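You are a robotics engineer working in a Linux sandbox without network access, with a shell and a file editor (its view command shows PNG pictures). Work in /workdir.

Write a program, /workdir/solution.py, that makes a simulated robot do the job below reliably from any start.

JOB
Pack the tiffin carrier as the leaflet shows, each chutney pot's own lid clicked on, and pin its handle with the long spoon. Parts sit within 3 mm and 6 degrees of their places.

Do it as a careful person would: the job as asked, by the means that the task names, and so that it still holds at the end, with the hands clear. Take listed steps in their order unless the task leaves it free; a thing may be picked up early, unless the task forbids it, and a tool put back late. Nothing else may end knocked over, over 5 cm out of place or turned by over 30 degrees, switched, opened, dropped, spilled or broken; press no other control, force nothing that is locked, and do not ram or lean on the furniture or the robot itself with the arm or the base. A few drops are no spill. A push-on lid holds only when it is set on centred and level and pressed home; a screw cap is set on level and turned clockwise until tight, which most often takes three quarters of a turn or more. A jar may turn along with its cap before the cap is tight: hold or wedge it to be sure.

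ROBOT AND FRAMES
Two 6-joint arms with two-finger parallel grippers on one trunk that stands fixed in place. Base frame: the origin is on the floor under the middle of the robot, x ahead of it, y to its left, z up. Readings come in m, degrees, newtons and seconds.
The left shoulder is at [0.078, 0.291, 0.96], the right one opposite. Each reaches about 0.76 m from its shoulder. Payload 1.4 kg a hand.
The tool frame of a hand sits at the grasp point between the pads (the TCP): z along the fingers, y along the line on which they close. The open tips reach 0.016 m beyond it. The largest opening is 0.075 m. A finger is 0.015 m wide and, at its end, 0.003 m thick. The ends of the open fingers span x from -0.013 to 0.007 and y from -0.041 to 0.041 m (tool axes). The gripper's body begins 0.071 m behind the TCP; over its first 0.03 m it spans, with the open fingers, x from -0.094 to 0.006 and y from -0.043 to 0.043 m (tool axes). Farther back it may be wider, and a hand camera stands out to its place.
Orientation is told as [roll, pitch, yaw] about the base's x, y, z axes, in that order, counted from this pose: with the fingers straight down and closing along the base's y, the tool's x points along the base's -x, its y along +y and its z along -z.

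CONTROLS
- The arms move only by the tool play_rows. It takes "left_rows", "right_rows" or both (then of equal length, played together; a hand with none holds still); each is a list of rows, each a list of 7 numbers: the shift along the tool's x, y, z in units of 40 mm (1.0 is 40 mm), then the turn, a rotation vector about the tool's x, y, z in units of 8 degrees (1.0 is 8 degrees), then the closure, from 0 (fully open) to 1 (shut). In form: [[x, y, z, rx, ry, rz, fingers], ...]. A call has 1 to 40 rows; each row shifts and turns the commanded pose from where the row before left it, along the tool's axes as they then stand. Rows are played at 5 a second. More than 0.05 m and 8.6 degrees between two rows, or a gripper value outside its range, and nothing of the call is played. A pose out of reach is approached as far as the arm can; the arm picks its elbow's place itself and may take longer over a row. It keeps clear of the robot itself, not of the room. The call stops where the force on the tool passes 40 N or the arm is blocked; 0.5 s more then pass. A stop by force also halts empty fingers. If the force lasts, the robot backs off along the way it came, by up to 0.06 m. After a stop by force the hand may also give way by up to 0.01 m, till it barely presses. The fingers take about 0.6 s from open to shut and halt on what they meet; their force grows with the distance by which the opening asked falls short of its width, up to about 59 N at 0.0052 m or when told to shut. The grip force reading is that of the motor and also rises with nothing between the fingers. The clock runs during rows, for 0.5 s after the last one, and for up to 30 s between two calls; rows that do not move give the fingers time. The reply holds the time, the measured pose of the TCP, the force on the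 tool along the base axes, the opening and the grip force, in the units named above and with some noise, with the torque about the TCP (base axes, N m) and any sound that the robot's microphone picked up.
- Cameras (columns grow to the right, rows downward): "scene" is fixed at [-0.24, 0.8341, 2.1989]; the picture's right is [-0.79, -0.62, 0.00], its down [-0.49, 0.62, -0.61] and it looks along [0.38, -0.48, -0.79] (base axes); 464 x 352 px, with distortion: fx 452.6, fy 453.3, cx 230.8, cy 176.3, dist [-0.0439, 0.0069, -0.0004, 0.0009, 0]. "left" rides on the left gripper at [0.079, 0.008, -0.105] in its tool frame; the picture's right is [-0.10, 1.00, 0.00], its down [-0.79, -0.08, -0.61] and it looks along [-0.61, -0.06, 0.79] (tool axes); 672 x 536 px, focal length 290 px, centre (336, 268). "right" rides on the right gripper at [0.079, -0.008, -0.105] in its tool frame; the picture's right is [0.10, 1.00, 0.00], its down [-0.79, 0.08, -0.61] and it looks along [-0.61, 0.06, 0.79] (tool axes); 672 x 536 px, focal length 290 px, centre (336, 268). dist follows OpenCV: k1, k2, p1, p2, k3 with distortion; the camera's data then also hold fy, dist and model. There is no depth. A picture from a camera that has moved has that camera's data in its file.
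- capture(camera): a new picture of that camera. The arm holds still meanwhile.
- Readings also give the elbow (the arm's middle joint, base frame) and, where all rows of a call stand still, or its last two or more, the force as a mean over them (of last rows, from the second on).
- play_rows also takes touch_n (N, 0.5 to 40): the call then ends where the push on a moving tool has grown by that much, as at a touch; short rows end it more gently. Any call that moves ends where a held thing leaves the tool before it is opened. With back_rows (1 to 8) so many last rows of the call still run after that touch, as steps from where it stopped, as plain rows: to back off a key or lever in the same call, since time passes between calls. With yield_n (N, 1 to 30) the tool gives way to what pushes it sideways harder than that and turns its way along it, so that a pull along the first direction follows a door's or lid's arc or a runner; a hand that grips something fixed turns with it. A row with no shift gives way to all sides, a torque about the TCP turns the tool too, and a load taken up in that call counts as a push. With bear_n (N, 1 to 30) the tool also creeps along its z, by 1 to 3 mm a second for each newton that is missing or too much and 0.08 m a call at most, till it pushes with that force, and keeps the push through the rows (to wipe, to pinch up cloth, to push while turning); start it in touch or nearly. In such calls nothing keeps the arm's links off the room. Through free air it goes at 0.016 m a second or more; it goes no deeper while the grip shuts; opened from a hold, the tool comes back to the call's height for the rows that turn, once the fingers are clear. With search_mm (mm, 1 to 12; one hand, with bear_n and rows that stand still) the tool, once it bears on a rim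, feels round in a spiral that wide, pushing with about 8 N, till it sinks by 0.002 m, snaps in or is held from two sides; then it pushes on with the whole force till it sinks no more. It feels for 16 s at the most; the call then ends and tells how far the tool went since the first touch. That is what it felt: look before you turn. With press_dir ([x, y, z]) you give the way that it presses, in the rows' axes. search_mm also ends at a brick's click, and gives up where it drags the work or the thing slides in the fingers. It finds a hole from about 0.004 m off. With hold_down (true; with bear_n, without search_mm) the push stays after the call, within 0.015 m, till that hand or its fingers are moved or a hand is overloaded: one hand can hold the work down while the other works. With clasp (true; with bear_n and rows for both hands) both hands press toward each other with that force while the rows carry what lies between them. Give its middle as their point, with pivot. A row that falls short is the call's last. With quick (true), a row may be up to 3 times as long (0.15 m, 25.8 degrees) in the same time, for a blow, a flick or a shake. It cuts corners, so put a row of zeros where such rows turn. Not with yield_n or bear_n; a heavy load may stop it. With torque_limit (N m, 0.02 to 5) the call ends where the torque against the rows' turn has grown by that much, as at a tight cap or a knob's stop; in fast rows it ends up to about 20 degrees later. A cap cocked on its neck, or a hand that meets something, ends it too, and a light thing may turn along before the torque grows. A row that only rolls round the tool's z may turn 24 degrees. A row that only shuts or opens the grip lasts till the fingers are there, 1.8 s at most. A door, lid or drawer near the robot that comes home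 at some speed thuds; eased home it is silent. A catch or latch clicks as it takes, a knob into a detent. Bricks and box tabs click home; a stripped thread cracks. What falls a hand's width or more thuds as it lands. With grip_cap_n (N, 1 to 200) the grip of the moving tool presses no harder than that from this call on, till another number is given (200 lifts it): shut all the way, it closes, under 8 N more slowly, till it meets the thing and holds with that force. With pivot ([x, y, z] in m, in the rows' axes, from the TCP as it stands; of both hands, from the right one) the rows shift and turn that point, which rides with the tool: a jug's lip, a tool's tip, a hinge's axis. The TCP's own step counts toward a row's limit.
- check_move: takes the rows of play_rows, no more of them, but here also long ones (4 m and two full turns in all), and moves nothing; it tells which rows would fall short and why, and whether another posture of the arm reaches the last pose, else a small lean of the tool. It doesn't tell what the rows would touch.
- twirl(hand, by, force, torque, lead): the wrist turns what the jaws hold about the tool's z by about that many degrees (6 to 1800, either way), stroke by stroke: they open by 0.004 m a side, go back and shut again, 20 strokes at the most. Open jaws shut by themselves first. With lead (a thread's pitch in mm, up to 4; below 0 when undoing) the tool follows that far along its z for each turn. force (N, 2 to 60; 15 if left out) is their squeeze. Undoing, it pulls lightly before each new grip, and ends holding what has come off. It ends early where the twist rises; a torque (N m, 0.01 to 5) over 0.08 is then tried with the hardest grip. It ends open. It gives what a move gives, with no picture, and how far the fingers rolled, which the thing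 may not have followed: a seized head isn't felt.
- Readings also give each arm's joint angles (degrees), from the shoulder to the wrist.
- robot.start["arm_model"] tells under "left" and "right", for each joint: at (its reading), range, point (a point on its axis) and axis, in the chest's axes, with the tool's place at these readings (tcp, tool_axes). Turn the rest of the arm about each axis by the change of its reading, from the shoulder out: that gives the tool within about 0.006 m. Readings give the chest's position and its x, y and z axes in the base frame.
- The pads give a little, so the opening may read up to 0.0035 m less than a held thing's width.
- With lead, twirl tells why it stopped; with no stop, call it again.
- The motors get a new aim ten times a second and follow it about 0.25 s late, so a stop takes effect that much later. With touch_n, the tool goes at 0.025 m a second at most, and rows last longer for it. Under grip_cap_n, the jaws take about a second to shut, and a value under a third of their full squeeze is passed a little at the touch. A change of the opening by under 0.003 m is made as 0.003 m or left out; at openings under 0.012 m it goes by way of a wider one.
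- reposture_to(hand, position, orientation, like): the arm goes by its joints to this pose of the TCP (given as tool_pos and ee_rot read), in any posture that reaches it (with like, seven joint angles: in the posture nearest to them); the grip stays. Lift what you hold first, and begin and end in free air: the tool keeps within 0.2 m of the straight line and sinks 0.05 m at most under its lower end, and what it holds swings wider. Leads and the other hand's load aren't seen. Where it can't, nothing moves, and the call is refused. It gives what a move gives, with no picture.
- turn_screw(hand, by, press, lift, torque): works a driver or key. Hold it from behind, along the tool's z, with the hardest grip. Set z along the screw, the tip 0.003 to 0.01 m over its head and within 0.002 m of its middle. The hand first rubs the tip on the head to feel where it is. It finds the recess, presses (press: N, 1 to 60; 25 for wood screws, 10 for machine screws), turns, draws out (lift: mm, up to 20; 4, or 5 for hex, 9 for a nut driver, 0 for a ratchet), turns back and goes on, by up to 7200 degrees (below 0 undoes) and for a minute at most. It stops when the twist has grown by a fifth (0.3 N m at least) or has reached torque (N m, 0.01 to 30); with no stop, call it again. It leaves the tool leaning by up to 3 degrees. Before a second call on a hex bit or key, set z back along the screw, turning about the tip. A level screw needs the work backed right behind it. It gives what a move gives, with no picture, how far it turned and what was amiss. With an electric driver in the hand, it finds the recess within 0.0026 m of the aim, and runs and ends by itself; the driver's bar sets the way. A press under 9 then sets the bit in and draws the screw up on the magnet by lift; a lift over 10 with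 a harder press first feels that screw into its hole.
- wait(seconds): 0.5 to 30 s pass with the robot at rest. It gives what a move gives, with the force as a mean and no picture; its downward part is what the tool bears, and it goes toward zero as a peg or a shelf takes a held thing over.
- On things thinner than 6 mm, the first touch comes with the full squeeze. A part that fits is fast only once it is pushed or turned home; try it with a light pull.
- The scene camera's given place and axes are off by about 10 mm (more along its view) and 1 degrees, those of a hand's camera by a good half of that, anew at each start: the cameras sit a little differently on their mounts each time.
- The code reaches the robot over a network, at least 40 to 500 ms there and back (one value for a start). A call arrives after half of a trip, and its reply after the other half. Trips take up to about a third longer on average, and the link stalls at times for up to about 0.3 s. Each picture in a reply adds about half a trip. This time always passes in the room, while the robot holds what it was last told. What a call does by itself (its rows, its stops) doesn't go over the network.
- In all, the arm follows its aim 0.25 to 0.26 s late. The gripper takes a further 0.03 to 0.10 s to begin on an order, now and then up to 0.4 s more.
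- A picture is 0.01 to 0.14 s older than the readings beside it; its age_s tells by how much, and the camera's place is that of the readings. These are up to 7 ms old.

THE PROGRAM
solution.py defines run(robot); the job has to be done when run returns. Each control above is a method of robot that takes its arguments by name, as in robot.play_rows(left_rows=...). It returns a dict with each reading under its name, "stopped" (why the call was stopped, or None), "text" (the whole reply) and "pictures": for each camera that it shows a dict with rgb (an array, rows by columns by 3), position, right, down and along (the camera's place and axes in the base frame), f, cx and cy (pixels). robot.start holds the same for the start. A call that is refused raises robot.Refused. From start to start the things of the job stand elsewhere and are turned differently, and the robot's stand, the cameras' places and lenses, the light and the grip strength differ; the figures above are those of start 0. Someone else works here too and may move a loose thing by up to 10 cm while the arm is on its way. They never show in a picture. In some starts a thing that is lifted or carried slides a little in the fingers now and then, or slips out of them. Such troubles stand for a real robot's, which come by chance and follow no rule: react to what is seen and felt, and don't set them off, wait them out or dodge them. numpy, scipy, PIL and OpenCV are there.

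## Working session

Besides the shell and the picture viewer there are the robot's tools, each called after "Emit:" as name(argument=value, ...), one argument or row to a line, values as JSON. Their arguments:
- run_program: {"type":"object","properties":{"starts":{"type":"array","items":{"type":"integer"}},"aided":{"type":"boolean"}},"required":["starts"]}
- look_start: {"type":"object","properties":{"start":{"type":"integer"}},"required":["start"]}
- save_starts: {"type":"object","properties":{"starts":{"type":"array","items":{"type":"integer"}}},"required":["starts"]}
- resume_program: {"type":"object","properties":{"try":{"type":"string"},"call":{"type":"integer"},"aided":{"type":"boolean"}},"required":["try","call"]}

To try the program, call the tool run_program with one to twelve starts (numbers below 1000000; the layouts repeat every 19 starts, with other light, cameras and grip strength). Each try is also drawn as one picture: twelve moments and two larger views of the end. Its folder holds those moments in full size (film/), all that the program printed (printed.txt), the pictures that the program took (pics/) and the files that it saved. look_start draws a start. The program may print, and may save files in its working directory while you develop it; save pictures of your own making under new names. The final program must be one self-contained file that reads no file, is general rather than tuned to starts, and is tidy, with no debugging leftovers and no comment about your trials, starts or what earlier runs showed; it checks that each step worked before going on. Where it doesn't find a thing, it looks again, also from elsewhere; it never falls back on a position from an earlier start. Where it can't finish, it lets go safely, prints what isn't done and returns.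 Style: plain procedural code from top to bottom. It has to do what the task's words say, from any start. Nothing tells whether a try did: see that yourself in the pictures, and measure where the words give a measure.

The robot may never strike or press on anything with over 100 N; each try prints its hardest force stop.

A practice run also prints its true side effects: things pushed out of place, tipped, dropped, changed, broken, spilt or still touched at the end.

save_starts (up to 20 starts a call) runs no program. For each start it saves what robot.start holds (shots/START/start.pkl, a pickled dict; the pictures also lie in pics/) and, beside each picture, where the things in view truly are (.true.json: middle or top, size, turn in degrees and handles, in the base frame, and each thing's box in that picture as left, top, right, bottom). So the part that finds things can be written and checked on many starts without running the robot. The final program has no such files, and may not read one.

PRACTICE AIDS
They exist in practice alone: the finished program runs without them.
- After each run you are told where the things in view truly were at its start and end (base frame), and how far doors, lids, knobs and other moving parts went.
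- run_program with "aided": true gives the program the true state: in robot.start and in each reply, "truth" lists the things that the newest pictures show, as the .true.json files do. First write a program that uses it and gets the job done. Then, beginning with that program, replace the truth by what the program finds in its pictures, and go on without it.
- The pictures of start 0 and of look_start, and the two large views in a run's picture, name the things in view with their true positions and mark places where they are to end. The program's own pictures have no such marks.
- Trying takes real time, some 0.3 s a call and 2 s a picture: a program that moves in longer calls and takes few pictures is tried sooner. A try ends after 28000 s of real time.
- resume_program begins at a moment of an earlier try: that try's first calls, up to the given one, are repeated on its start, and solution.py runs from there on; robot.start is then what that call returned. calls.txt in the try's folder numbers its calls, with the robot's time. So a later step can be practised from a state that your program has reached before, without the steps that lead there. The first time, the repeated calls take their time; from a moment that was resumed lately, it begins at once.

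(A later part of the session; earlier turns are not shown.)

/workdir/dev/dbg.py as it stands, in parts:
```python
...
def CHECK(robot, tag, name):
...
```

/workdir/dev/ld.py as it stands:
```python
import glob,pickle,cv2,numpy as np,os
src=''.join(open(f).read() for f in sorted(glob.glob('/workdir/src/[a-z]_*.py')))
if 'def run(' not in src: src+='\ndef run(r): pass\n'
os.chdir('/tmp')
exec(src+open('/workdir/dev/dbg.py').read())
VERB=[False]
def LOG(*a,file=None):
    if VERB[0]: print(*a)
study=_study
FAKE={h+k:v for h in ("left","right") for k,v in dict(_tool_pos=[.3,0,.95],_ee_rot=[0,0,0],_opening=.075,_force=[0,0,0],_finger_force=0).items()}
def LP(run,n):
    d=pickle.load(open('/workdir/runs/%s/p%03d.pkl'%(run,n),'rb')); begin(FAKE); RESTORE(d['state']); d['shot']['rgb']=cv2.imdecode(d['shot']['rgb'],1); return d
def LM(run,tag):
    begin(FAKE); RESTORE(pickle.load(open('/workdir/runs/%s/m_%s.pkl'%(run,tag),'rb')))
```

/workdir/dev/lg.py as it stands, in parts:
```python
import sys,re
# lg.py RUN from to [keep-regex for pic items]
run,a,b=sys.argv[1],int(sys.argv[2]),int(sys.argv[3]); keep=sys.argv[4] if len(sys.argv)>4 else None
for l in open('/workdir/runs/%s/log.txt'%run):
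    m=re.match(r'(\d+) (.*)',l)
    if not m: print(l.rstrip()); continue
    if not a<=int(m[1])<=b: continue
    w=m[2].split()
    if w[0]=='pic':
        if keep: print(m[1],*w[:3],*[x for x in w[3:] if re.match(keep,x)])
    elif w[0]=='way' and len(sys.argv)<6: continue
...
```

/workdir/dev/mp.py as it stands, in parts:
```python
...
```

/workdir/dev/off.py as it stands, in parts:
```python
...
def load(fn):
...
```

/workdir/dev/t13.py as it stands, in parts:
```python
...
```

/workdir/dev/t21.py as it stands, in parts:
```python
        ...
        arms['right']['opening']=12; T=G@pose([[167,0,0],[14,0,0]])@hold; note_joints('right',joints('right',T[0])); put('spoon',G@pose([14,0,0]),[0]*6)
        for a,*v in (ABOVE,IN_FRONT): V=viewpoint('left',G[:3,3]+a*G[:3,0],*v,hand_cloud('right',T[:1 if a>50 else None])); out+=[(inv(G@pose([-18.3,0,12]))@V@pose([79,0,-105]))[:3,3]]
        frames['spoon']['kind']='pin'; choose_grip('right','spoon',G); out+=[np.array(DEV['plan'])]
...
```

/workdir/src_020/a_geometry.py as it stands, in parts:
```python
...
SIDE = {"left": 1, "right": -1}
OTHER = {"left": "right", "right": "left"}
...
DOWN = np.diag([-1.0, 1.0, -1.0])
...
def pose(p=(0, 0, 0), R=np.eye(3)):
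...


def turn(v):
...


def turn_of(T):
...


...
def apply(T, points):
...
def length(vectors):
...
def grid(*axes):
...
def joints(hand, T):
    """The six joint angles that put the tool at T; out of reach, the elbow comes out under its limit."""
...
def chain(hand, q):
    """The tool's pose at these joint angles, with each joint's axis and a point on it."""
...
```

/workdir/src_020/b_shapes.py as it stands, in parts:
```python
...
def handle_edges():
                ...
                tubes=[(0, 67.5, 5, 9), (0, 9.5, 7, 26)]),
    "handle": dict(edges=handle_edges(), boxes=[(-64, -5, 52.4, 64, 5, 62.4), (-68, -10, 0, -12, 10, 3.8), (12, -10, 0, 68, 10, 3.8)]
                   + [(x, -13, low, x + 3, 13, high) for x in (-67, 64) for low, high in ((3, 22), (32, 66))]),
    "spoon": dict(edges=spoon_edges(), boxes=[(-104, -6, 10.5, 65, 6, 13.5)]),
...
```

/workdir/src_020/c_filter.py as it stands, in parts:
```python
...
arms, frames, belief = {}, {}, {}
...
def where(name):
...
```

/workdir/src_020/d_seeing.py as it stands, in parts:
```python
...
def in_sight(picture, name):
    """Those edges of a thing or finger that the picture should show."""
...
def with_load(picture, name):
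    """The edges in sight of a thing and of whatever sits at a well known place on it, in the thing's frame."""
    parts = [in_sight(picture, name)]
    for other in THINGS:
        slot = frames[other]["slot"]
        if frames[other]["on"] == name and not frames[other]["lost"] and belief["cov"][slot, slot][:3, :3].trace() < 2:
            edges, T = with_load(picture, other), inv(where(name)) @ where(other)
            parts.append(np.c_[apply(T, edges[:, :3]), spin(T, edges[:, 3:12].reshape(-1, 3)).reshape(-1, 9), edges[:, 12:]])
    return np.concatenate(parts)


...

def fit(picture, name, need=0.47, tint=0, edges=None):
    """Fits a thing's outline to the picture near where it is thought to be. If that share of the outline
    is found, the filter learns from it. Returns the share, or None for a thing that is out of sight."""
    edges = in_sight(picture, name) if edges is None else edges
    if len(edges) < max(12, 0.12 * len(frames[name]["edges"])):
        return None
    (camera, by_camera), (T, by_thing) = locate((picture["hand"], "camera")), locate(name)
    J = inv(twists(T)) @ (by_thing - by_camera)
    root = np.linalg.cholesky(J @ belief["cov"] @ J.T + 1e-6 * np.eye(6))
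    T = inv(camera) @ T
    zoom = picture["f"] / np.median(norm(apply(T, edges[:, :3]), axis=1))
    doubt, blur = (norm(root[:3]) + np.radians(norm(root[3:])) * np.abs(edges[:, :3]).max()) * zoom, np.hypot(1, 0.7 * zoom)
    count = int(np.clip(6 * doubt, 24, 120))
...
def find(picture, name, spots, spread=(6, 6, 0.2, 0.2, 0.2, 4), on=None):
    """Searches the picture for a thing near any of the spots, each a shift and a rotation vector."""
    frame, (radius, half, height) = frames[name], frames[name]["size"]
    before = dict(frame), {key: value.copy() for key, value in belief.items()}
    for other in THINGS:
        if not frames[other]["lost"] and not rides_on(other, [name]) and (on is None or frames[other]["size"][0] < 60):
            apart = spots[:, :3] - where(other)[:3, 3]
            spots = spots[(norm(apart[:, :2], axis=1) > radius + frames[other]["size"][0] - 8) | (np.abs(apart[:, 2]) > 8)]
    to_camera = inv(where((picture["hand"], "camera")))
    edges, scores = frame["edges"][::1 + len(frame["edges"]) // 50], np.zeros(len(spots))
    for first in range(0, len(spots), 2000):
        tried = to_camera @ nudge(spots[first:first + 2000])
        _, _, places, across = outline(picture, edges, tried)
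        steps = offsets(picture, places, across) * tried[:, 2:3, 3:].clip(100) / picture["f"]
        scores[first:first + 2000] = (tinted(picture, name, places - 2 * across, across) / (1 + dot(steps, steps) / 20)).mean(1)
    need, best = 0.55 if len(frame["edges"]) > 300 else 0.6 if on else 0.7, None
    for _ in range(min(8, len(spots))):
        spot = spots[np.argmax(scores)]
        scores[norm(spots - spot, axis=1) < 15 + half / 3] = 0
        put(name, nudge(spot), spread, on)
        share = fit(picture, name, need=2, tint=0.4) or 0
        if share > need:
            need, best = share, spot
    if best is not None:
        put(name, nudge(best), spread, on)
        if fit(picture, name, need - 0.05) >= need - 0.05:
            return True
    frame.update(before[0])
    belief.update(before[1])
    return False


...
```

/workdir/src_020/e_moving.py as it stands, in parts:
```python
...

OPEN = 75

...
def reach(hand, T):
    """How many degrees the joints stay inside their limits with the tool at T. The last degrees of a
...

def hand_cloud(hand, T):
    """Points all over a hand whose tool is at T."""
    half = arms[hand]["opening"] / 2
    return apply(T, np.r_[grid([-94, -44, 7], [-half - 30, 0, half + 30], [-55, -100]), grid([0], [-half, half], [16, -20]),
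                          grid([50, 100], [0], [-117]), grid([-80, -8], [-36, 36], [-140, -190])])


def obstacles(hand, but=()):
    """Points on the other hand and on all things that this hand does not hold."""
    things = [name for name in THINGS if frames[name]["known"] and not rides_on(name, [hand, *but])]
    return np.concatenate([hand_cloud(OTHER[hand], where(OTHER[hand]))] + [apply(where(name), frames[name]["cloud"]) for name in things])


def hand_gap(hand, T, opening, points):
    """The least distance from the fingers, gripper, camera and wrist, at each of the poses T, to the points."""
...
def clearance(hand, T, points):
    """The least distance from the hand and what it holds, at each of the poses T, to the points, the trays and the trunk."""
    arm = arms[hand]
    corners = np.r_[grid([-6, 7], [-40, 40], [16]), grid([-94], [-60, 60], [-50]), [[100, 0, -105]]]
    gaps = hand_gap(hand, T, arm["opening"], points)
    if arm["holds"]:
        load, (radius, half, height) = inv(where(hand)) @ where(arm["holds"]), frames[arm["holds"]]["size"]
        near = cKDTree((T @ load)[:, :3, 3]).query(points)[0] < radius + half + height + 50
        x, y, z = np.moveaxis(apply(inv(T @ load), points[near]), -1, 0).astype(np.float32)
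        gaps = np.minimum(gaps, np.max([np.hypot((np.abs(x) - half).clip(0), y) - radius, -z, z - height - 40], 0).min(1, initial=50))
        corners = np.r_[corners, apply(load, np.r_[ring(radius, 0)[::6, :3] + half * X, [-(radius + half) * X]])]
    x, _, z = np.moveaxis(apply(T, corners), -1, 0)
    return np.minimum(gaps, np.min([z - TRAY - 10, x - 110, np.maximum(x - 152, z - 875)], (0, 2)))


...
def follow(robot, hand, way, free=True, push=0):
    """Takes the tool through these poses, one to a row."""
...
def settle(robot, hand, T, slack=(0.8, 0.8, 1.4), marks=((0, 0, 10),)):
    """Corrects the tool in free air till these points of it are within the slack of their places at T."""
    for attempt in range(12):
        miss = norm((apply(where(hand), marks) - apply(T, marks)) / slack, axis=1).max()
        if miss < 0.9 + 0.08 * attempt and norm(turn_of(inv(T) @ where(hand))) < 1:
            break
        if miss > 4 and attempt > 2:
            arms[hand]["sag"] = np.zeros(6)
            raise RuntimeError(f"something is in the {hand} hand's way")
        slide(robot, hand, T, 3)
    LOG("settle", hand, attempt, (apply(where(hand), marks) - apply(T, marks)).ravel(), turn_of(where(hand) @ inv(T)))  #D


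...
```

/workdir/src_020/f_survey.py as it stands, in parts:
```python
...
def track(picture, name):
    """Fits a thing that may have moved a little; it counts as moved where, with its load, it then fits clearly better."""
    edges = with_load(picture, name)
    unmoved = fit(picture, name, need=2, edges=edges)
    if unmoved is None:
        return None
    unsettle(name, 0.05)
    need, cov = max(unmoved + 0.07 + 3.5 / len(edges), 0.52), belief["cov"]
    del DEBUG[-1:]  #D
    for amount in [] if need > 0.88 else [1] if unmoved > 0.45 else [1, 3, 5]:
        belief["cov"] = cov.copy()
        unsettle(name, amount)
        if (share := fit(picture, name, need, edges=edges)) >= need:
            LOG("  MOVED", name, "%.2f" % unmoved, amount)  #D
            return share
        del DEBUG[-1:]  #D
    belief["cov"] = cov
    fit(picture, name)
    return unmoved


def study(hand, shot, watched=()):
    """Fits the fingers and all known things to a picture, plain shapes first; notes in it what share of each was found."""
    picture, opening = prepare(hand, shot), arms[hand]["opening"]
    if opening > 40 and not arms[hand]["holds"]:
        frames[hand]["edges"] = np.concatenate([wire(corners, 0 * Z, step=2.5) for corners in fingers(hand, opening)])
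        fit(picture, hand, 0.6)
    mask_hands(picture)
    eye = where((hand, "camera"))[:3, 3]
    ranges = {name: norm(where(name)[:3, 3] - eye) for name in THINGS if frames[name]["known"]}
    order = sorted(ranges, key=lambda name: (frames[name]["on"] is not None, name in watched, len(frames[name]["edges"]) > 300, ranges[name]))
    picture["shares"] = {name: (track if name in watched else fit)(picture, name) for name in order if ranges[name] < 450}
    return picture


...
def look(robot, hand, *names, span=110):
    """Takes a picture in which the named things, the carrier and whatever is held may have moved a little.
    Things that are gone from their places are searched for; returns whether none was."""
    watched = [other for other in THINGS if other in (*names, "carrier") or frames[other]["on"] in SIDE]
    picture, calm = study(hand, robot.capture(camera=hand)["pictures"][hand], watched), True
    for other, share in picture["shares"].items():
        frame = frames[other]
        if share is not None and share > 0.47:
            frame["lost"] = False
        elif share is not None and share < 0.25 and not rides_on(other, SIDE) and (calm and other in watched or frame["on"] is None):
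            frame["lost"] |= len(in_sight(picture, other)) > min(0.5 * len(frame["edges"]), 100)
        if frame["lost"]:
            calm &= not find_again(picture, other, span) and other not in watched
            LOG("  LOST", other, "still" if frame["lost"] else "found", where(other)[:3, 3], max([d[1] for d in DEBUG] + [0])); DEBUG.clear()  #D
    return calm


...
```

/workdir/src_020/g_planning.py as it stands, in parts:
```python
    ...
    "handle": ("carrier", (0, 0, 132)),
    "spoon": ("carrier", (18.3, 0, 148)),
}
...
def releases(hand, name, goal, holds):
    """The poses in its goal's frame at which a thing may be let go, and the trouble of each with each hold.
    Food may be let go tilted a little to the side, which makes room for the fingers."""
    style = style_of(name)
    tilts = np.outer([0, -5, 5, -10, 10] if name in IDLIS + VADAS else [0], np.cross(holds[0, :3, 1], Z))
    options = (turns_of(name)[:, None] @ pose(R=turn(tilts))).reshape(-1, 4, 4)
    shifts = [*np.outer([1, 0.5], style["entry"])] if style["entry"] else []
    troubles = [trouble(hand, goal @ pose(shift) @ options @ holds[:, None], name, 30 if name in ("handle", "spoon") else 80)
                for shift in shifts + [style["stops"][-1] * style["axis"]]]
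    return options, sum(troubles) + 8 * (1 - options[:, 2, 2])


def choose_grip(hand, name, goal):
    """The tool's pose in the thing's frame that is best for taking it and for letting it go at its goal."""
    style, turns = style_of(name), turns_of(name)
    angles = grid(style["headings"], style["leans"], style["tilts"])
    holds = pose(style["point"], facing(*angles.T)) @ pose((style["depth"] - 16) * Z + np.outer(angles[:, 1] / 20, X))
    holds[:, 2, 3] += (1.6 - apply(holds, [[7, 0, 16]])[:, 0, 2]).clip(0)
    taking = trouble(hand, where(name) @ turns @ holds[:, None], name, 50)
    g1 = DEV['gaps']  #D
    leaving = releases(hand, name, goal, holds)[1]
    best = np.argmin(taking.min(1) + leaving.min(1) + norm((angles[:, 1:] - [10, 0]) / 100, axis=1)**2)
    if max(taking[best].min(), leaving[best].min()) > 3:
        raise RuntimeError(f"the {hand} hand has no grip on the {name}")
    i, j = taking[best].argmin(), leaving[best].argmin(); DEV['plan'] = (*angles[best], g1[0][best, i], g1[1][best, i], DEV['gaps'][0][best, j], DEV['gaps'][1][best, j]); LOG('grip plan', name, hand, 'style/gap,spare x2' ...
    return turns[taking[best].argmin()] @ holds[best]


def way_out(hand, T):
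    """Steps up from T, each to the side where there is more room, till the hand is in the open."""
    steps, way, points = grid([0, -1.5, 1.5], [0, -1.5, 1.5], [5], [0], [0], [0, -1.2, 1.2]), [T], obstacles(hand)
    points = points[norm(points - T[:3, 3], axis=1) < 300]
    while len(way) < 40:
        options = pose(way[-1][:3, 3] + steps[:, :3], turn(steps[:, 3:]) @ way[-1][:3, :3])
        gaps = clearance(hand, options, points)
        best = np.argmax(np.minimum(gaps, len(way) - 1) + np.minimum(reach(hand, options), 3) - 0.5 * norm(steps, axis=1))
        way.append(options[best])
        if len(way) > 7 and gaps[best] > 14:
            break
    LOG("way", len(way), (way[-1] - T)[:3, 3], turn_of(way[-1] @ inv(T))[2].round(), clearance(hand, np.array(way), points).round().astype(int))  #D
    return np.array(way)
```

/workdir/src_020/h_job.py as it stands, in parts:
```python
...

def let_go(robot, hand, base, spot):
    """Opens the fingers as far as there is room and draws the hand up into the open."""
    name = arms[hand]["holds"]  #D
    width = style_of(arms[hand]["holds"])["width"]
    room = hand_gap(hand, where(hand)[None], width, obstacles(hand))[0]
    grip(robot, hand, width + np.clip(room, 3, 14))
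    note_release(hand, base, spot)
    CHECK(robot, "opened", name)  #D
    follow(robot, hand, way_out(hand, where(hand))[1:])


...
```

```bash
cd /workdir/dev; f(){ grep -E "^($2) " ../runs/$1/moves.txt | sed 's/ way .* sag/ sag/; s/ ld .* err/ err/; s/  */ /g' | cut -c1-200; }; f 020_start25 "37[3-9]"; f 020_start35 "47[6-9]|48[01]"; python3 lg.py 020_start25 382 425 'car|seti' | grep -v travel;  python3 t13.py "second tier" "(0,0,20)" 170 2 3 020_start25:126,127 020_start35:157
```

```text
373 drive left 14 miss [ 0.11 0.14 -0.41 0.03 0.1 -0.16] sag [-0.04 -0.14 0.03 0.1 0.01 -0.03] err [-1. 1.8 -0.8] F [-3.3 2.4 -1.1] op 3.6 
376 drive left 1 miss [-0.15 0.2 0.3 -0.19 -0.14 0.1 ] sag [-0.04 -0.14 0.03 0.1 0.01 -0.03] err [ 1.1 -0.6 2.4] F [ 2. -1.9 -1.1] op 3.6 
377 drive left 1 miss [-0.06 0.03 -0.24 0.34 0.07 -0.01] sag [-0.07 -0.09 0.1 0.05 -0.03 -0. ] err [-0.4 -0.4 -0.9] F [-0.4 2.2 -0.5] op 3.6 
378 drive left 1 miss [-0.08 0.06 -0.14 -0.14 -0.07 0.08] sag [-0.09 -0.08 0.04 0.14 -0.01 -0.01] err [-1. 0.8 -0.2] F [ 0.8 0.2 -1.6] op 3.6 
379 drive left 1 miss [-0.13 -0.08 0.68 -0.11 -0.04 -0.29] sag [-0.11 -0.07 0.01 0.11 -0.03 0.01] err [ 1.6 -2.6 2.3] F [ 2.4 -2.5 -0.6] op 3.6 
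477 drive right 10 miss [ 0.06 0.12 -0.42 0.14 0.07 0.33] sag [-0.03 -0.07 -0.02 0.11 -0.09 -0.03] err [-1.3 -0.6 -0.9] F [-2. -1.6 0.6] op 46.5 
479 drive right 4 miss [-0.04 0.02 -0.3 -0.1 -0.13 -0.05] sag [-0.03 -0.07 -0.02 0.11 -0.09 -0.03] err [-2.1 -1.1 -1.3] F [-0.6 0.1 -0.5] op 46.5 
480 drive right 1 miss [ 0.12 -0.13 0.73 -0.45 0.06 0.24] sag [-0.04 -0.06 -0.1 0.09 -0.12 -0.04] err [2.2 0.5 1.9] F [-3.2 -0.6 -0.9] op 46.5 
481 drive right 2 miss [ 0.21 -0.15 -0.57 0.12 -0. 0.23] sag [-0.01 -0.1 0.2 -0.04 -0.11 0.02] err [-1.7 -2.3 -3.3] F [-2.6 -1. -0.3] op 46.5 
383 release second tier [0. 0. -16.] 0.0 [] 
386 MOVED second tier 0.3 1 
386 pic 128 left seti:0.8:1.3:21
386 CHECK top seti true(-334.4 248.8 44.0 t4) mine(-333.7 251.4 46.4 t4.3) 
390 grip left 17.0 200 -> 17.5 0.1 
391 CHECK opened seti true(-333.0 250.6 4.0 t0) mine(-331.9 256.3 4.7 t0.4) 
392 grip plan second tier left style/gap,spare x2 [0. 10. 0. 50. 18.9 15.2 21.9] 
393 grip left 21.0 200 -> 21.5 0.2 
395 pic 129 left seti:0.78:1.7:10
398 pic 130 left seti:0.81:1.5:6
398 settle left 0 [0.5 -0.4 0.4] [0.0 -0.1 0.0] 
399 grip left 0.0 200 -> 3.6 55.3 
401 pic 131 left seti:0.77:2.4:13
401 in hand second tier [-0.5 -0.2 0.1] [-1.2 0.7 3.8] 
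401 release second tier [0. 0. 44.] 0.0 [] 
406 pic 132 right car:0.8:0.8:2 seti:0.74:1.3:3
407 pic 133 left car:0.75:1.0:3 seti:0.75:0.9:3
407 CHECK top seti true(2.0 -54.1 101.0 t0) mine(1.5 -54.0 101.2 t0.2) 
409 pic 134 left car:0.74:1.0:3 seti:0.77:0.3:2
410 pic 135 right car:0.77:1.1:1 seti:0.73:0.5:2
412 settle left 2 [-0.1 0.1 0.2 -0.1 0.1 0.2] [0.0 0.0 -0.1] 
413 CHECK lined up seti true(-1.0 0.2 89.0 t0) mine(-0.1 -0.1 89.2 t0.1) 
414 lag -0.6 [0. 0. 0.5] [0.1 0.2 -0.6] 
415 grip left 17.0 200 -> 17.5 0.0 
416 CHECK opened seti true(-1.0 0.2 82.0 t0) mine(0.8 0.0 82.0 t0.0) 
418 pic 136 left car:0.75:0.4:2 seti:0.67:0.8:9
419 pic 137 right car:0.81:0.7:1 seti:0.73:2.1:2
419 tilt second tier 0.3 z 82.3 
419 CHECK inspected grca true(-1.2 -31.2 64.3 t0) mine(-1.2 -30.5 64.3 t0.2) seti true(-1.0 0.2 82.0 t0) mine(-0.2 0.9 82.1 t0.1) 
419 ===== second tier clock 1005.0 cpu 74 
419 STEP first vada 1 
421 grip plan first vada right style/gap,spare x2 [0. 5. 0. 27.5 18.4 4.3 13.4] 
422 grip right 70.0 200 -> 70.0 0.1 
424 pic 138 right
```

View /workdir/v/a.png

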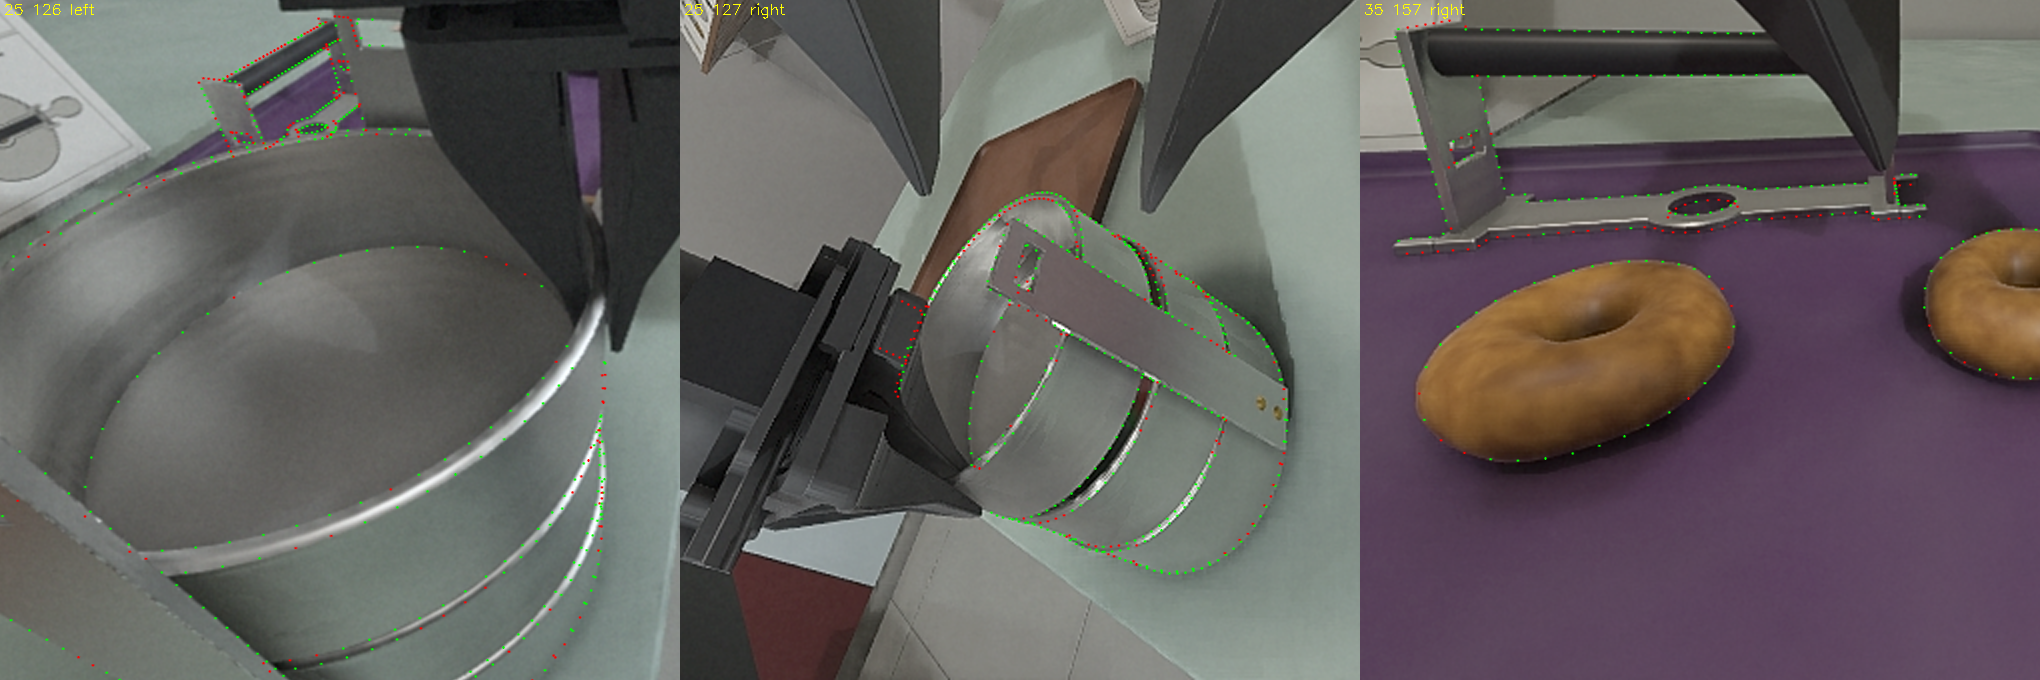

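```bash
cd /workdir/dev; grep -h "other arm" ../runs/0{19,20}_*/log.txt | cut -c1-260 | head -4; cat > t25.py <<'E'
from ld import *
import sys
def segs(h,q):
    T,ax,p=chain(h,q); W=p[5]; 
    return dict(upper=(p[1],p[2]),fore=(p[2],p[3]),link=(p[3],p[4]),j4=(p[4]-0*ax[4],p[4]+SIDE[h]*70*ax[4]),motor=(W,apply(T,[[-44,0,-75]])[0]),cam=tuple(apply(T,[[0,0,-117],[88,0,-117]])),fing=tuple(apply(T,[[-44,0,-60],[0,0,16]])))
def sd(a,b):
    s=np.linspace(0,1,25)[:,None]; A=a[0]+s*(a[1]-a[0]); B=b[0]+s*(b[1]-b[0]); return norm(A[:,None]-B,axis=-1).min()
ok={}
for run in sorted(sum([glob.glob('/workdir/runs/%s_*'%r) for r in sys.argv[1:]],[])):
    for n,aim,r in pickle.load(open(run+'/rec.pkl','rb')):
        P={h:pose(1000*np.array(r[h+'_tool_pos']),Rotation.from_euler("xyz", r[h + "_ee_rot"], degrees=True).as_matrix() @ DOWN) for h in SIDE}
        if norm((P['left']-P['right'])[:3,3])>300: continue
        S={h:segs(h,joints(h,P[h])) for h in SIDE}
        D={(a,b):sd(S['left'][a],S['right'][b]) for a in S['left'] for b in S['right']}
        if 'other arm' in r['text']: print(run[-11:],n,[(k,round(v)) for k,v in sorted(D.items(),key=lambda kv:kv[1])[:7]])
        else:
            for k,v in D.items(): ok[k]=min(ok.get(k,999),v)
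print([(k,round(v)) for k,v in sorted(ok.items(),key=lambda kv:kv[1])[:22]])
E
python3 t25.py 020
```

```text
573 !! None ['right hand out of reach, approached as far as the arm can: row 32 (row 32: the arm would meet the other arm; short by 0.004 m and 0.0 degrees)', 'the right forearm leant on something, up to 6 N']
585 !! None ['left hand out of reach, approached as far as the arm can: row 31 (row 31: the arm would meet the other arm; short by 0.015 m and 2.0 degrees)']
598 !! None ['left hand out of reach, approached as far as the arm can: row 30 (row 30: the arm would meet the other arm; short by 0.005 m and 1.0 degrees)']
644 !! None ['left hand out of reach, approached as far as the arm can: row 13 (row 13: the arm would meet the other arm; short by 0.004 m and 1.0 degrees)']
020_start19 585 [(('j4', 'fore'), 111), (('fing', 'motor'), 131), (('fing', 'fing'), 134), (('fing', 'fore'), 137), (('motor', 'fore'), 140), (('fing', 'link'), 148), (('fing', 'j4'), 149)]
020_start19 598 [(('j4', 'fore'), 114), (('fing', 'motor'), 138), (('fing', 'fing'), 140), (('fing', 'fore'), 147), (('motor', 'fore'), 149), (('j4', 'upper'), 149), (('fing', 'link'), 158)]
020_start25 644 [(('j4', 'upper'), 75), (('j4', 'fore'), 104), (('fing', 'fing'), 123), (('link', 'upper'), 136), (('motor', 'upper'), 136), (('fing', 'motor'), 154), (('fore', 'upper'), 156)]
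020_start33 634 [(('fing', 'link'), 103), (('fing', 'fore'), 104), (('fing', 'j4'), 107), (('fing', 'motor'), 107), (('motor', 'fore'), 114), (('j4', 'fore'), 131), (('motor', 'link'), 147)]
020_start34 754 [(('j4', 'upper'), 72), (('j4', 'fore'), 102), (('fing', 'cam'), 130), (('link', 'upper'), 131), (('motor', 'upper'), 131), (('motor', 'cam'), 156), (('fore', 'upper'), 160)]
[(('fing', 'fing'), 67), (('j4', 'upper'), 72), (('fing', 'cam'), 96), (('fing', 'motor'), 97), (('motor', 'fing'), 99), (('j4', 'fore'), 100), (('fing', 'link'), 103), (('fing', 'j4'), 104), (('fing', 'fore'), 104), (('motor', 'fore'), 114), (('motor', 'cam'), 116), (('j4', 'fing'), 118), (('link', 'upper'), 131), (('motor', 'upper'), 131), (('motor', 'motor'), 137), (('j4', 'motor'), 138), (('j4', 'cam'), 139), (('j4', 'link'), 143), (('j4', 'j4'), 144), (('motor', 'link'), 145), (('motor', 'j4'), 151), (('cam', 'fing'), 153)]
```

```bash
cd /workdir/dev; grep -l "leant" ../runs/0{19,20}_*/log.txt; python3 sm.py 020 0 | cut -c1-330; python3 lg.py 020_start37 226 240 'lid' | grep -v -E "travel|settle"; python3 lg.py 020_start25 280 300 'grca|grpo' | grep -v -E "travel|settle"
```

```text
../runs/019_start15/log.txt
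## 020_start19 628 ===== end clock 1281.4 cpu 111
  err fiid:2.1 seid:0.8 thid:0.7 foid:2.4 fiti:1.0 repo:0.4 grpo:0.4 reca:0.4 grca:0.4 seti:1.4 fiva:1.6 seva:1.3 thva:0.9 lid:1.0 han:1.0 spo:0.2
  retries {'first idli': 2, 'spoon': 4} snaps 2 moved {'carrier': 1, 'spoon': 2} lost {}
## 020_start25 672 ===== end clock 1571.1 cpu 111
  err fiid:2.1 seid:1.0 thid:1.3 foid:1.5 fiti:0.0 repo:1.6 grpo:1.8 grca:1.8 seti:1.0 fiva:1.1 seva:0.4 thva:0.6 lid:0.0 han:1.0 spo:1.0
  retries {'first idli': 4, 'second tier': 2, 'spoon': 5} snaps 2 moved {'carrier': 1, 'first tier': 1, 'red cap': 1, 'second tier': 1} lost {'green cap': ['292s']}
## 020_start27 642 ===== end clock 1303.8 cpu 115
  err fiid:1.1 seid:0.5 thid:1.1 foid:1.8 fiti:0.0 repo:0.7 grpo:0.7 reca:0.7 grca:0.7 seti:1.0 fiva:1.3 seva:1.3 thva:1.2 lid:1.0 han:1.4 spo:2.1
  retries {'first idli': 2, 'fourth idli': 2, 'spoon': 2} snaps 2 moved {'third idli': 1, 'carrier': 1} lost {}
## 020_start28 669 ===== end clock 1405.4 cpu 122
  err fiid:0.5 seid:1.1 thid:1.1 foid:1.1 fiti:0.0 repo:0.8 grpo:2.4 grca:2.4 reca:1.6 seti:0.0 fiva:1.1 seva:0.4 thva:1.1 lid:0.0 han:0.0 spo:0.3
  retries {'first idli': 2, 'third idli': 2, 'first vada': 2, 'spoon': 2} snaps 2 moved {'first tier': 1, 'carrier': 4} lost {}
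## 020_start33 665 ===== end clock 1412.3 cpu 112
  err fiid:1.1 seid:1.0 thid:1.2 foid:1.6 fiti:0.0 repo:0.6 grpo:1.4 grca:1.4 reca:0.6 seti:0.0 fiva:1.2 seva:1.0 thva:1.8 lid:1.0 han:0.0 spo:1.1
  retries {'first idli': 2, 'first vada': 2, 'spoon': 3} snaps 2 moved {'carrier': 3, 'first tier': 1, 'green pot': 1, 'first vada': 1, 'second vada': 1, 'third vada': 1} lost {}
## 020_start34 777 ===== end clock 1735.6 cpu 115
  err fiid:1.8 seid:0.6 thid:0.9 foid:0.9 fiti:1.0 repo:0.6 grpo:1.3 grca:1.3 seti:0.0 fiva:1.2 seva:0.4 thva:0.9 lid:1.0 han:1.0
  retries {'spoon': 6} snaps 2 moved {'spoon': 4, 'carrier': 2} lost {}
## 020_start35 770 ===== end clock 1569.5 cpu 121
  err fiid:0.4 seid:0.4 thid:1.0 foid:1.5 fiti:1.0 repo:0.6 grpo:1.7 reca:0.6 grca:1.8 seti:1.0 fiva:0.6 seva:1.2 thva:0.8 lid:0.0 han:0.0 spo:1.1
  retries {'first idli': 2, 'third idli': 2, 'first vada': 2, 'second vada': 2, 'spoon': 2} snaps 2 moved {'carrier': 3, 'first tier': 1, 'green pot': 1, 'lid': 1, 'handle': 1, 'spoon': 3} lost {}
## 020_start37 664 ===== end clock 1615.1 cpu 113
  err fiid:1.4 seid:1.1 thid:0.5 foid:0.5 fiti:1.0 repo:1.6 grpo:0.7 grca:0.7 seti:0.0 fiva:2.3 seva:1.8 thva:0.4 lid:1.0 han:1.0 spo:1.2
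  retries {'first idli': 2, 'red pot': 2, 'spoon': 2} snaps 2 moved {'carrier': 1, 'second tier': 1} lost {'lid': ['231f']}
226 grip left 0.0 12 -> 42.3 8.9 
228 pic 92 left lid:0.0:0.0:13
228 in hand red pot [-1.8 -0.1 -1.4] [-0.2 -0.3 0.0] 
228 release red pot [0. 0. 88.] 0.0 [] 
231 pic 93 left lid:0.11:2.1:6
231 LOST lid found [490.2 303.4 740.0] 0.7 
231 MISHAP something was moved during the work on the red pot 
231 STEP red pot 2 
232 grip left 0.0 12 -> 42.3 9.1 
232 release red pot [0. 0. -12.] 0.0 [] 
235 pic 94 left lid:0.8:3.0:14
235 CHECK top repo true(-162.6 198.0 46.0 t0) mine(-160.4 200.0 45.2 t0.3) 
239 grip left 58.0 200 -> 58.4 0.1 
240 CHECK opened repo true(-164.0 196.2 4.0 t0) mine(-161.1 198.4 4.2 t0.3) 
280 MOVED red cap 0.3 1 
280 pic 104 left grca:0.82:0.4:2 grpo:0.84:0.5:3
283 CHECK lined up reca NOTRUTH mine(-0.3 28.0 72.5) 
284 lag 2.5 [0. 0. 3.] [1.2 -0.6 2.4] 
285 grip left 53.6 200 -> 53.8 0.0 
286 CHECK opened reca NOTRUTH mine(-0.8 28.2 64.3) 
288 pic 105 left grpo:0.84:0.3:2
288 tilt red cap 0.6 z [0.2 -0.2 20.6] 
289 grip left 14.0 200 -> 13.9 0.1 
292 pic 106 left grca:0.09:0.2:2 grpo:0.84:0.3:3
292 LOST green cap still [633.0 252.9 743.8] 0.0 
295 press 4 [-0.3 0.1 0.9] [-0.1 0.3 5.8] 
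296 press 8 [-0.1 0.3 0.1] [0.2 -1. 8.7] 
297 !! None ['heard: snap'] 
297 press 12 [-0.6 0.5 -1.2] [1.2 -0.7 12.] 
300 pic 107 left grca:0.75:0.4:2 grpo:0.82:0.2:2
```

View /workdir/runs/020_start28/film.png

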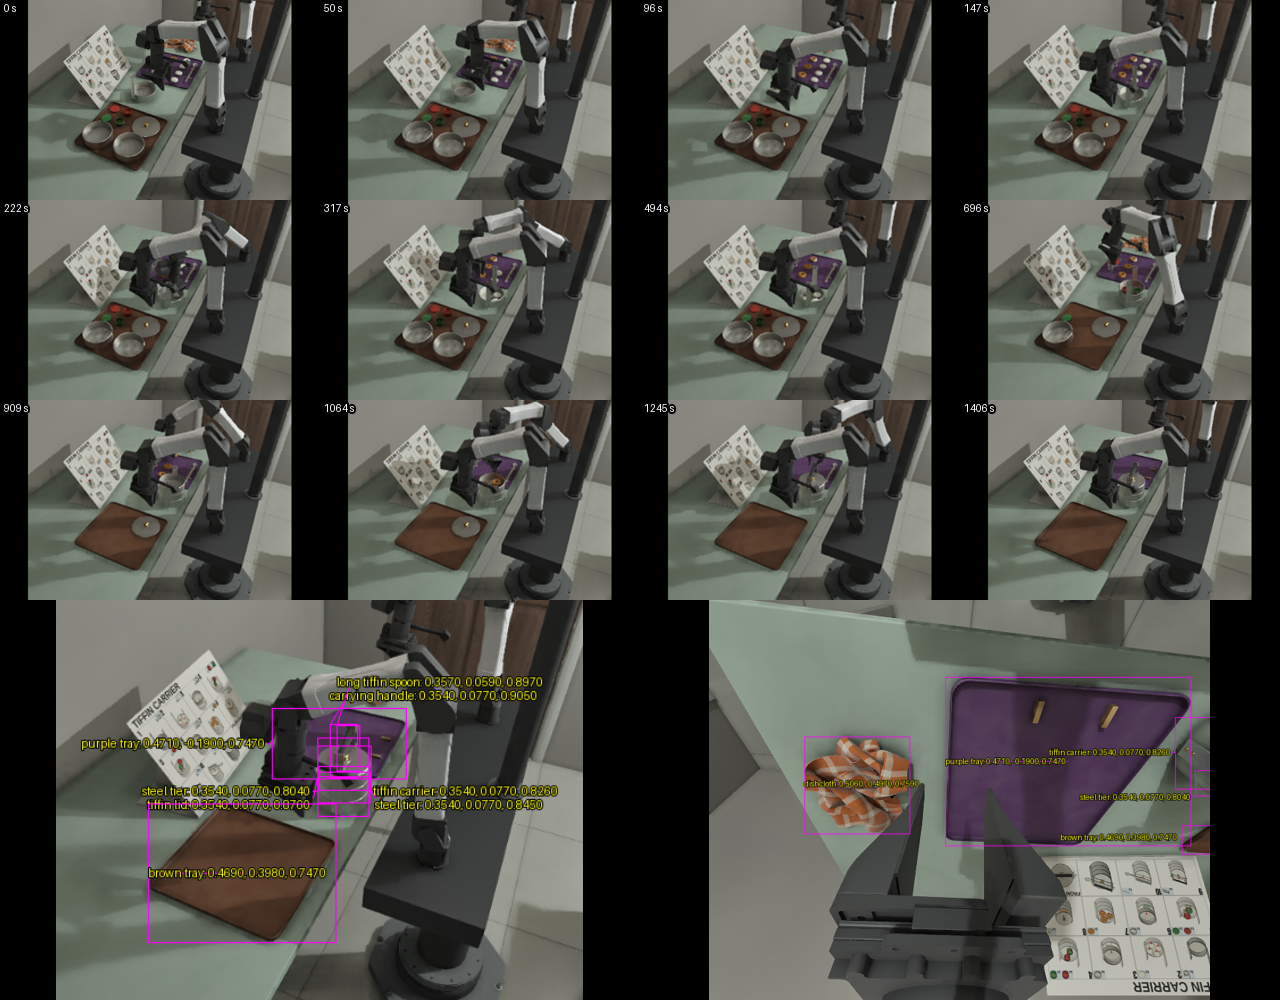

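```bash
cd /workdir/dev; cat ed.py; cat > /tmp/e1.py <<'E'
import sys; sys.path.insert(0,'/workdir/dev')
def sub(f,a,b):
    import glob
    p=glob.glob('/workdir/src/%s_*.py'%f)[0]; s=open(p).read(); assert s.count(a)==1,(f,a,s.count(a)); open(p,'w').write(s.replace(a,b))
sub('b','''    "handle": dict(edges=handle_edges(), boxes=[(-64, -5, 52.4, 64, 5, 62.4), (-68, -10, 0, -12, 10, 3.8), (12, -10, 0, 68, 10, 3.8)]
''','''    "handle": dict(edges=handle_edges(), boxes=[(-68, -10, 0, -12, 10, 3.8), (12, -10, 0, 68, 10, 3.8)]
                   + [(-64, -y, 57.4 - z, 64, y, 57.4 + z) for y, z in ((5.6, 5.6), (7.5, 2.3))]
''')
sub('f','''    for amount in [] if need > 0.88 else [1] if unmoved > 0.45 else [1, 3, 5]:''','''    glimpsed = len(edges) < min(0.3 * len(frames[name]["edges"]), 80)
    for amount in [] if need > 0.88 or glimpsed else [1] if unmoved > 0.45 else [1, 3, 5]:''')
sub('f','''len(in_sight(picture, other)) > min''','''len(with_load(picture, other)) > min''')
sub('d','''    """The edges in sight of a thing and of whatever sits at a well known place on it, in the thing's frame."""
    parts = [in_sight(picture, name)]''','''    """The edges, all or those in a picture's sight, of a thing and of whatever sits at a well known place on it."""
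    parts = [in_sight(picture, name) if picture else frames[name]["edges"]]''')
sub('d','''    to_camera = inv(where((picture["hand"], "camera")))
    edges, scores = frame["edges"][::1 + len(frame["edges"]) // 50], np.zeros(len(spots))''','''    to_camera, edges = inv(where((picture["hand"], "camera"))), with_load(None, name)
    edges, scores = edges[::1 + (len(edges) + len(frame["edges"])) // 100], np.zeros(len(spots))''')
sub('d','''fit(picture, name, need=2, tint=0.4) or 0''','''fit(picture, name, with_load(picture, name), need=2, tint=0.4) or 0''')
sub('d','''if fit(picture, name, need - 0.05) >= need - 0.05:''','''if fit(picture, name, with_load(picture, name), need - 0.05) >= need - 0.05:''')
sub('d','''def fit(picture, name, need=0.47, tint=0, edges=None):
    """Fits a thing's outline to the picture near where it is thought to be. If that share of the outline
    is found, the filter learns from it. Returns the share, or None for a thing that is out of sight."""
    edges = in_sight(picture, name) if edges is None else edges
''','''def fit(picture, name, edges, need=0.47, tint=0):
    """Fits these edges of a thing to the picture near where it is thought to be. If the needed share of them
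    is found, the filter learns from it. Returns the share, or None for a thing that is out of sight."""
''')
sub('f','fit(picture, name, need=2, edges=edges)','fit(picture, name, edges, need=2)')
sub('f','fit(picture, name, need, edges=edges)','fit(picture, name, edges, need)')
sub('f','''    fit(picture, name)
''','''    fit(picture, name, in_sight(picture, name))
''')
sub('f','fit(picture, hand, 0.6)','fit(picture, hand, frames[hand]["edges"], 0.6)')
sub('f','''{name: (track if name in watched else fit)(picture, name) for name in order if ranges[name] < 450}''','''{name: track(picture, name) if name in watched else fit(picture, name, in_sight(picture, name))
                         for name in order if ranges[name] < 450}''')
sub('e','''    for attempt in range(12):
        miss = norm((apply(where(hand), marks) - apply(T, marks)) / slack, axis=1).max()
        if miss < 0.9 + 0.08 * attempt and norm(turn_of(inv(T) @ where(hand))) < 1:
            break
        if miss > 4 and attempt > 2:''','''    misses = []
    for attempt in range(12):
        misses.append((apply(where(hand), marks) - apply(T, marks)) / slack)
        if length(misses[-1]).max() < 0.9 + 0.08 * attempt and norm(turn_of(inv(T) @ where(hand))) < 1:
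            break
        if attempt > 1 and length(np.mean(misses[-2:], 0)).max() > 4:''')
sub('e','''def hand_cloud(hand, T):
    """Points all over a hand whose tool is at T."""
    half = arms[hand]["opening"] / 2
    return apply(T, np.r_[grid([-94, -44, 7], [-half - 30, 0, half + 30], [-55, -100]), grid([0], [-half, half], [16, -20]),
                          grid([50, 100], [0], [-117]), grid([-80, -8], [-36, 36], [-140, -190])])
''','''def links(hand, T):
    """Points along the middle of the arm, from the shoulder to the wrist, with the tool at T."""
    points = chain(hand, joints(hand, T))[2]
    return np.concatenate(np.linspace(points[..., 1:4, :], points[..., 2:5, :], 6), -2)


def arm_cloud(hand, T):
    """Points all over an arm and its hand whose tool is at T."""
    half, ball = arms[hand]["opening"] / 2, np.r_[np.eye(3), -np.eye(3), grid(*[[-0.58, 0.58]] * 3)]
    gripper = np.r_[grid([-94, -44, 7], [-half - 30, 0, half + 30], [-55, -100]), grid([0], [-half, half], [16, -20]),
                    grid([50, 100], [0], [-117]), grid([-80, -8], [-36, 36], [-140, -190])]
    middle = links(hand, T)
    return np.concatenate([apply(T, gripper)] + [middle + ARM_RADIUS * way for way in ball], -2)
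''')
sub('e','OPEN = 75','OPEN, ARM_RADIUS = 75, 65')
sub('e','"""Points on the other hand and','"""Points on the other arm and')
sub('e','[hand_cloud(OTHER','[arm_cloud(OTHER')
sub('h','hand_cloud(','arm_cloud(')
sub('e','''"""The least distance from the hand and what it holds,''','''"""The least distance from the arm and what it holds,''')
sub('e','''    gaps = hand_gap(hand, T, arm["opening"], points)
''','''    gaps = np.minimum(hand_gap(hand, T, arm["opening"], points), cKDTree(points).query(links(hand, T))[0].min(1) - ARM_RADIUS)
''')
sub('g','''        gaps = clearance(hand, options, points)
        best = np.argmax(np.minimum(gaps, len(way) - 1) + np.minimum(reach(hand, options), 3) - 0.5 * norm(steps, axis=1))
        way.append(options[best])
        if len(way) > 7 and gaps[best] > 14:''','''        gaps, spare = clearance(hand, options, points), reach(hand, options)
        best = np.argmax(np.minimum(gaps, len(way) - 1) + np.minimum(spare, 3) - 0.5 * norm(steps, axis=1))
        way.append(options[best])
        if len(way) > 7 and (gaps[best] > 14 or spare[best] < 1.8):''')
sub('g','till the hand is in the open."""','till the hand is in the open or the arm at its limit."""')
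sub('g','''pose(R=turn(tilts))).reshape''','''pose(-3 * Z, turn(tilts)) @ pose(3 * Z)).reshape''')
sub('g','8 * (1 - options[:, 2, 2])','16 * (1 - options[:, 2, 2])')
sub('g','''where(name) @ turns @ holds[:, None], name, 50)''','''where(name) @ turns @ holds[:, None], name, 80 if frames[name]["on"] and not style["views"] else 50)''')
sub('g','(18.3, 0, 148)','(18.3, 0, 148.3)')
sub('h','''def let_go(''','''def back_out(robot, hand):
    way = way_out(hand, where(hand))[1:]
    if reach(hand, way[0]) > 0:
        follow(robot, hand, way[reach(hand, way) > 0])


def let_go(''')
sub('h','''    CHECK(robot, "opened", name)  #D
    follow(robot, hand, way_out(hand, where(hand))[1:])''','''    CHECK(robot, "opened", name)  #D
    back_out(robot, hand)''')
sub('h','''0.4)
    follow(robot, hand, way_out(hand, where(hand))[1:])''','''0.4)
    back_out(robot, hand)''')
sub('h','''        follow(robot, hand, way_out(hand, where(hand))[1:])''','''        back_out(robot, hand)''')
E
python3 /tmp/e1.py; cat t21.py t4.py lay.py; cat t17.py t18.py
```

```text
def sub(f,a,b):
    f='/workdir/src/'+f if '/' not in f else f
    s=open(f).read(); assert s.count(a)==1,(f,a,s.count(a)); open(f,'w').write(s.replace(a,b))
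def cut(f,a,b,new):
    f='/workdir/src/'+f if '/' not in f else f
    s=open(f).read(); i=s.index(a); j=s.index(b,i+1) if b else len(s); open(f,'w').write(s[:i]+new+s[j:])
from lay import *
np.set_printoptions(precision=0)
for s in (0,1,3,9,14,15,16,18):
    SETUP(s); gap=(middle_of('right')+middle_of('left'))[1]/2+15; C=nudge(np.r_[middle_of('right')[0]-88,np.clip(0,gap-25,gap+25),740,0,0,-80])
    put('carrier',C,[0]*6)
    for n in list(PLACES)[:-1]: put(n,where(PLACES[n][0])@pose(PLACES[n][1]),[0]*6)
    G=C@pose(PLACES['spoon'][1]); out=[]
    try:
        hold=choose_grip('right','spoon',G); out+=[np.array(DEV['plan']),reach('right',G@pose([190,0,0])@hold).round()]
        arms['right']['opening']=12; T=G@pose([[167,0,0],[14,0,0]])@hold; note_joints('right',joints('right',T[0])); put('spoon',G@pose([14,0,0]),[0]*6)
        for a,*v in (ABOVE,IN_FRONT): V=viewpoint('left',G[:3,3]+a*G[:3,0],*v,hand_cloud('right',T[:1 if a>50 else None])); out+=[(inv(G@pose([-18.3,0,12]))@V@pose([79,0,-105]))[:3,3]]
        frames['spoon']['kind']='pin'; choose_grip('right','spoon',G); out+=[np.array(DEV['plan'])]
    except RuntimeError as e: out.append(e)
    print(s,C[:2,3],*out)
from lay import *
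import time
def seq(s,dx=0,dy=0,yaw=-80,ways=False):
    SETUP(s); gap=(middle_of('right')+middle_of('left'))[1]/2+15; C=nudge(np.r_[middle_of('right')[0]-88+dx,np.clip(dy,gap-25,gap+25),740,0,0,yaw]); out=[]
    for n in ['carrier',*PLACES]:
        h='right' if n in ON_TRAY['right'] else 'left'; G=C if n=='carrier' else where(PLACES[n][0])@pose(PLACES[n][1])
        try:
            hold=choose_grip(h,n,G); out.append(DEV['plan'])
            if ways:
                o,t=releases(h,n,G,hold[None]); st=style_of(n); T=G@pose(st['stops'][0]*st['axis'])@o[t.argmin()]@hold; q=arms[h]['q']
                arms[h].update(opening=st['width'],holds=n); put(n,where(h)@inv(hold),[0]*6,h); w=way_out(h,T); note_joints(h,joints(h,w[-1]))
                V=viewpoint(OTHER[h],(where(n)+G)[:3,3]/2,*st['view']); print('   reach',reach(h,w).min().round(1),'observer cam',(V@pose([79,0,-105])-G)[:3,3].round(),joints(OTHER[h],V).round())
                arms[h].update(opening=75,holds=None); note_joints(h,q)
        except RuntimeError as e: out.append([-9]*7); print(e)
        put(n,G,[0]*6)
    return np.array(out)
if __name__=='__main__':
    np.set_printoptions(precision=0)
    for s in map(int,sys.argv[1:]):
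        o=seq(s); print(s,'gap',o[:,5].clip(-9,9).round(1).tolist(),'spare',np.minimum(o[:,4],o[:,6]).astype(int))
from ld import *
import sys; sys.path.insert(0,'/workdir'); from tools_truth import truth
def SETUP(s):
    begin(FAKE); tr=truth(s); used=set()
    for h,sd in SIDE.items(): note_joints(h,joints(h,pose([250,450*sd,1050],facing(0,5))))
    for t in tr:
        k=KIND[t['name']]; n=[n for n in THINGS if (n==k or n.split()[-1]==k) and n not in used][0]; used.add(n)
        put(n,nudge(np.r_[np.array(t['centre'][:2])*1000,740 if k=='carrier' else 744,0,0,t['yaw']]),[0]*6)
    for a,b in (('red','green'),('green','red')):
        if not frames[a+' cap']['known']: put(a+' cap',where(a+' pot')@pose([0,80,0]),[0]*6)
    return [n for n in THINGS if not frames[n]['known']]
if __name__=='__main__':
    np.set_printoptions(precision=0)
    for s in range(19):
        m=SETUP(s); print(s,*[where(n)[:2,3] for n in ('carrier','spoon','handle','lid','red cap') if n not in m],round(yaw_of(where('carrier'))),round(yaw_of(where('spoon'))),middle_of('right')[:2],middle_of('left')[:2],'gap',round((middle_of('right')+middle_of('left'))[1]/2+15),m)
    print({k:len(frames[k]['cloud']) for k in THINGS})
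from ld import *
import sys,re
def err(d,name):
    tr=d['truth']; C=[t for t in tr if t['name']=='tiffin carrier']
    if not C: return None
    if name=='carrier': return np.array(C[0]['centre'][:2])*1000-where('carrier')[:2,3]
    yaw=np.clip(yaw_of(where('carrier')),C[0]['yaw']-.5,C[0]['yaw']+.5); Ci=inv(nudge(np.r_[np.array(C[0]['centre'][:2])*1000,740,0,0,yaw]))
    m=(inv(where('carrier'))@where(name)@pose(CZ[frames[name]['kind']]*Z))[:3,3]
    c=[apply(Ci,[np.array(t['centre'])*1000])[0]-m for t in tr if KIND.get(t['name'],'?').split()[-1]==name.split()[-1].replace('cap','pot')]
    c=min(c,key=norm,default=None); return None if c is None or norm(c)>40 else c[:2]
out={}
for r in sorted(glob.glob('/workdir/runs/%s_*'%sys.argv[1])):
    run=r.split('/')[-1]; pend=[]
    for l in open(r+'/log.txt'):
        if m:=re.match(r'\d+ +MOVED (\D+) (\S+) (\d)',l): pend.append(m.groups())
        elif (m:=re.match(r'\d+ pic (\d+)',l)) and pend:
            n=int(m[1])
            for name,u,a in pend:
                try:
                    d=LP(run,n); held=rides_on(name,SIDE); e0=err(d,name); LP(run,n+1); e1=err(d,name)
                except FileNotFoundError: continue
                if held or e0 is None or e1 is None or run.endswith('t9') and 'red' in name: continue
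                s=re.findall(SHORT(name)+r':([\d.]+)',l)[-1]; out.setdefault(name.split()[-1],[]).append((float(s)-float(u),'%s>%s e%.1f>%.1f'%(u[1:],s[1:],norm(e0),norm(e1))))
            pend=[]
for k,v in out.items(): print(k,' | '.join(x[1] for x in sorted(v)))
from mp import mp
from ld import *
import re
ims=[]
for s in (1,3,4,9,12,14,15,18):
    run='019_start%d'%s
    t=open('/workdir/runs/%s/log.txt'%run).read(); m=re.search(r'STEP spoon 1.*?pic (\d+)',t,re.S); n=int(m[1]) if m else 22
    d=LP(run,n); h=d['hand']; pic=study(h,d['shot']); k=5
    P=grid(np.arange(-20,20,1/k),np.arange(-115,115,1/k),[10.5])[:,[1,0,2]]
    u=project(pic,apply(inv(where((h,'camera')))@where('spoon'),P)).reshape(40*k,230*k,2).astype(np.float32)
    a=cv2.remap(np.ascontiguousarray(d['shot']['rgb'][...,::-1]),u,None,cv2.INTER_CUBIC)
    for x in range(-110,111,10): cv2.line(a,((x+115)*k,0),((x+115)*k,14),(0,255,255)); cv2.putText(a,str(x),((x+115)*k+2,12),0,0.35,(0,255,255))
    ims.append(a[:150])
mp(ims,1)
```

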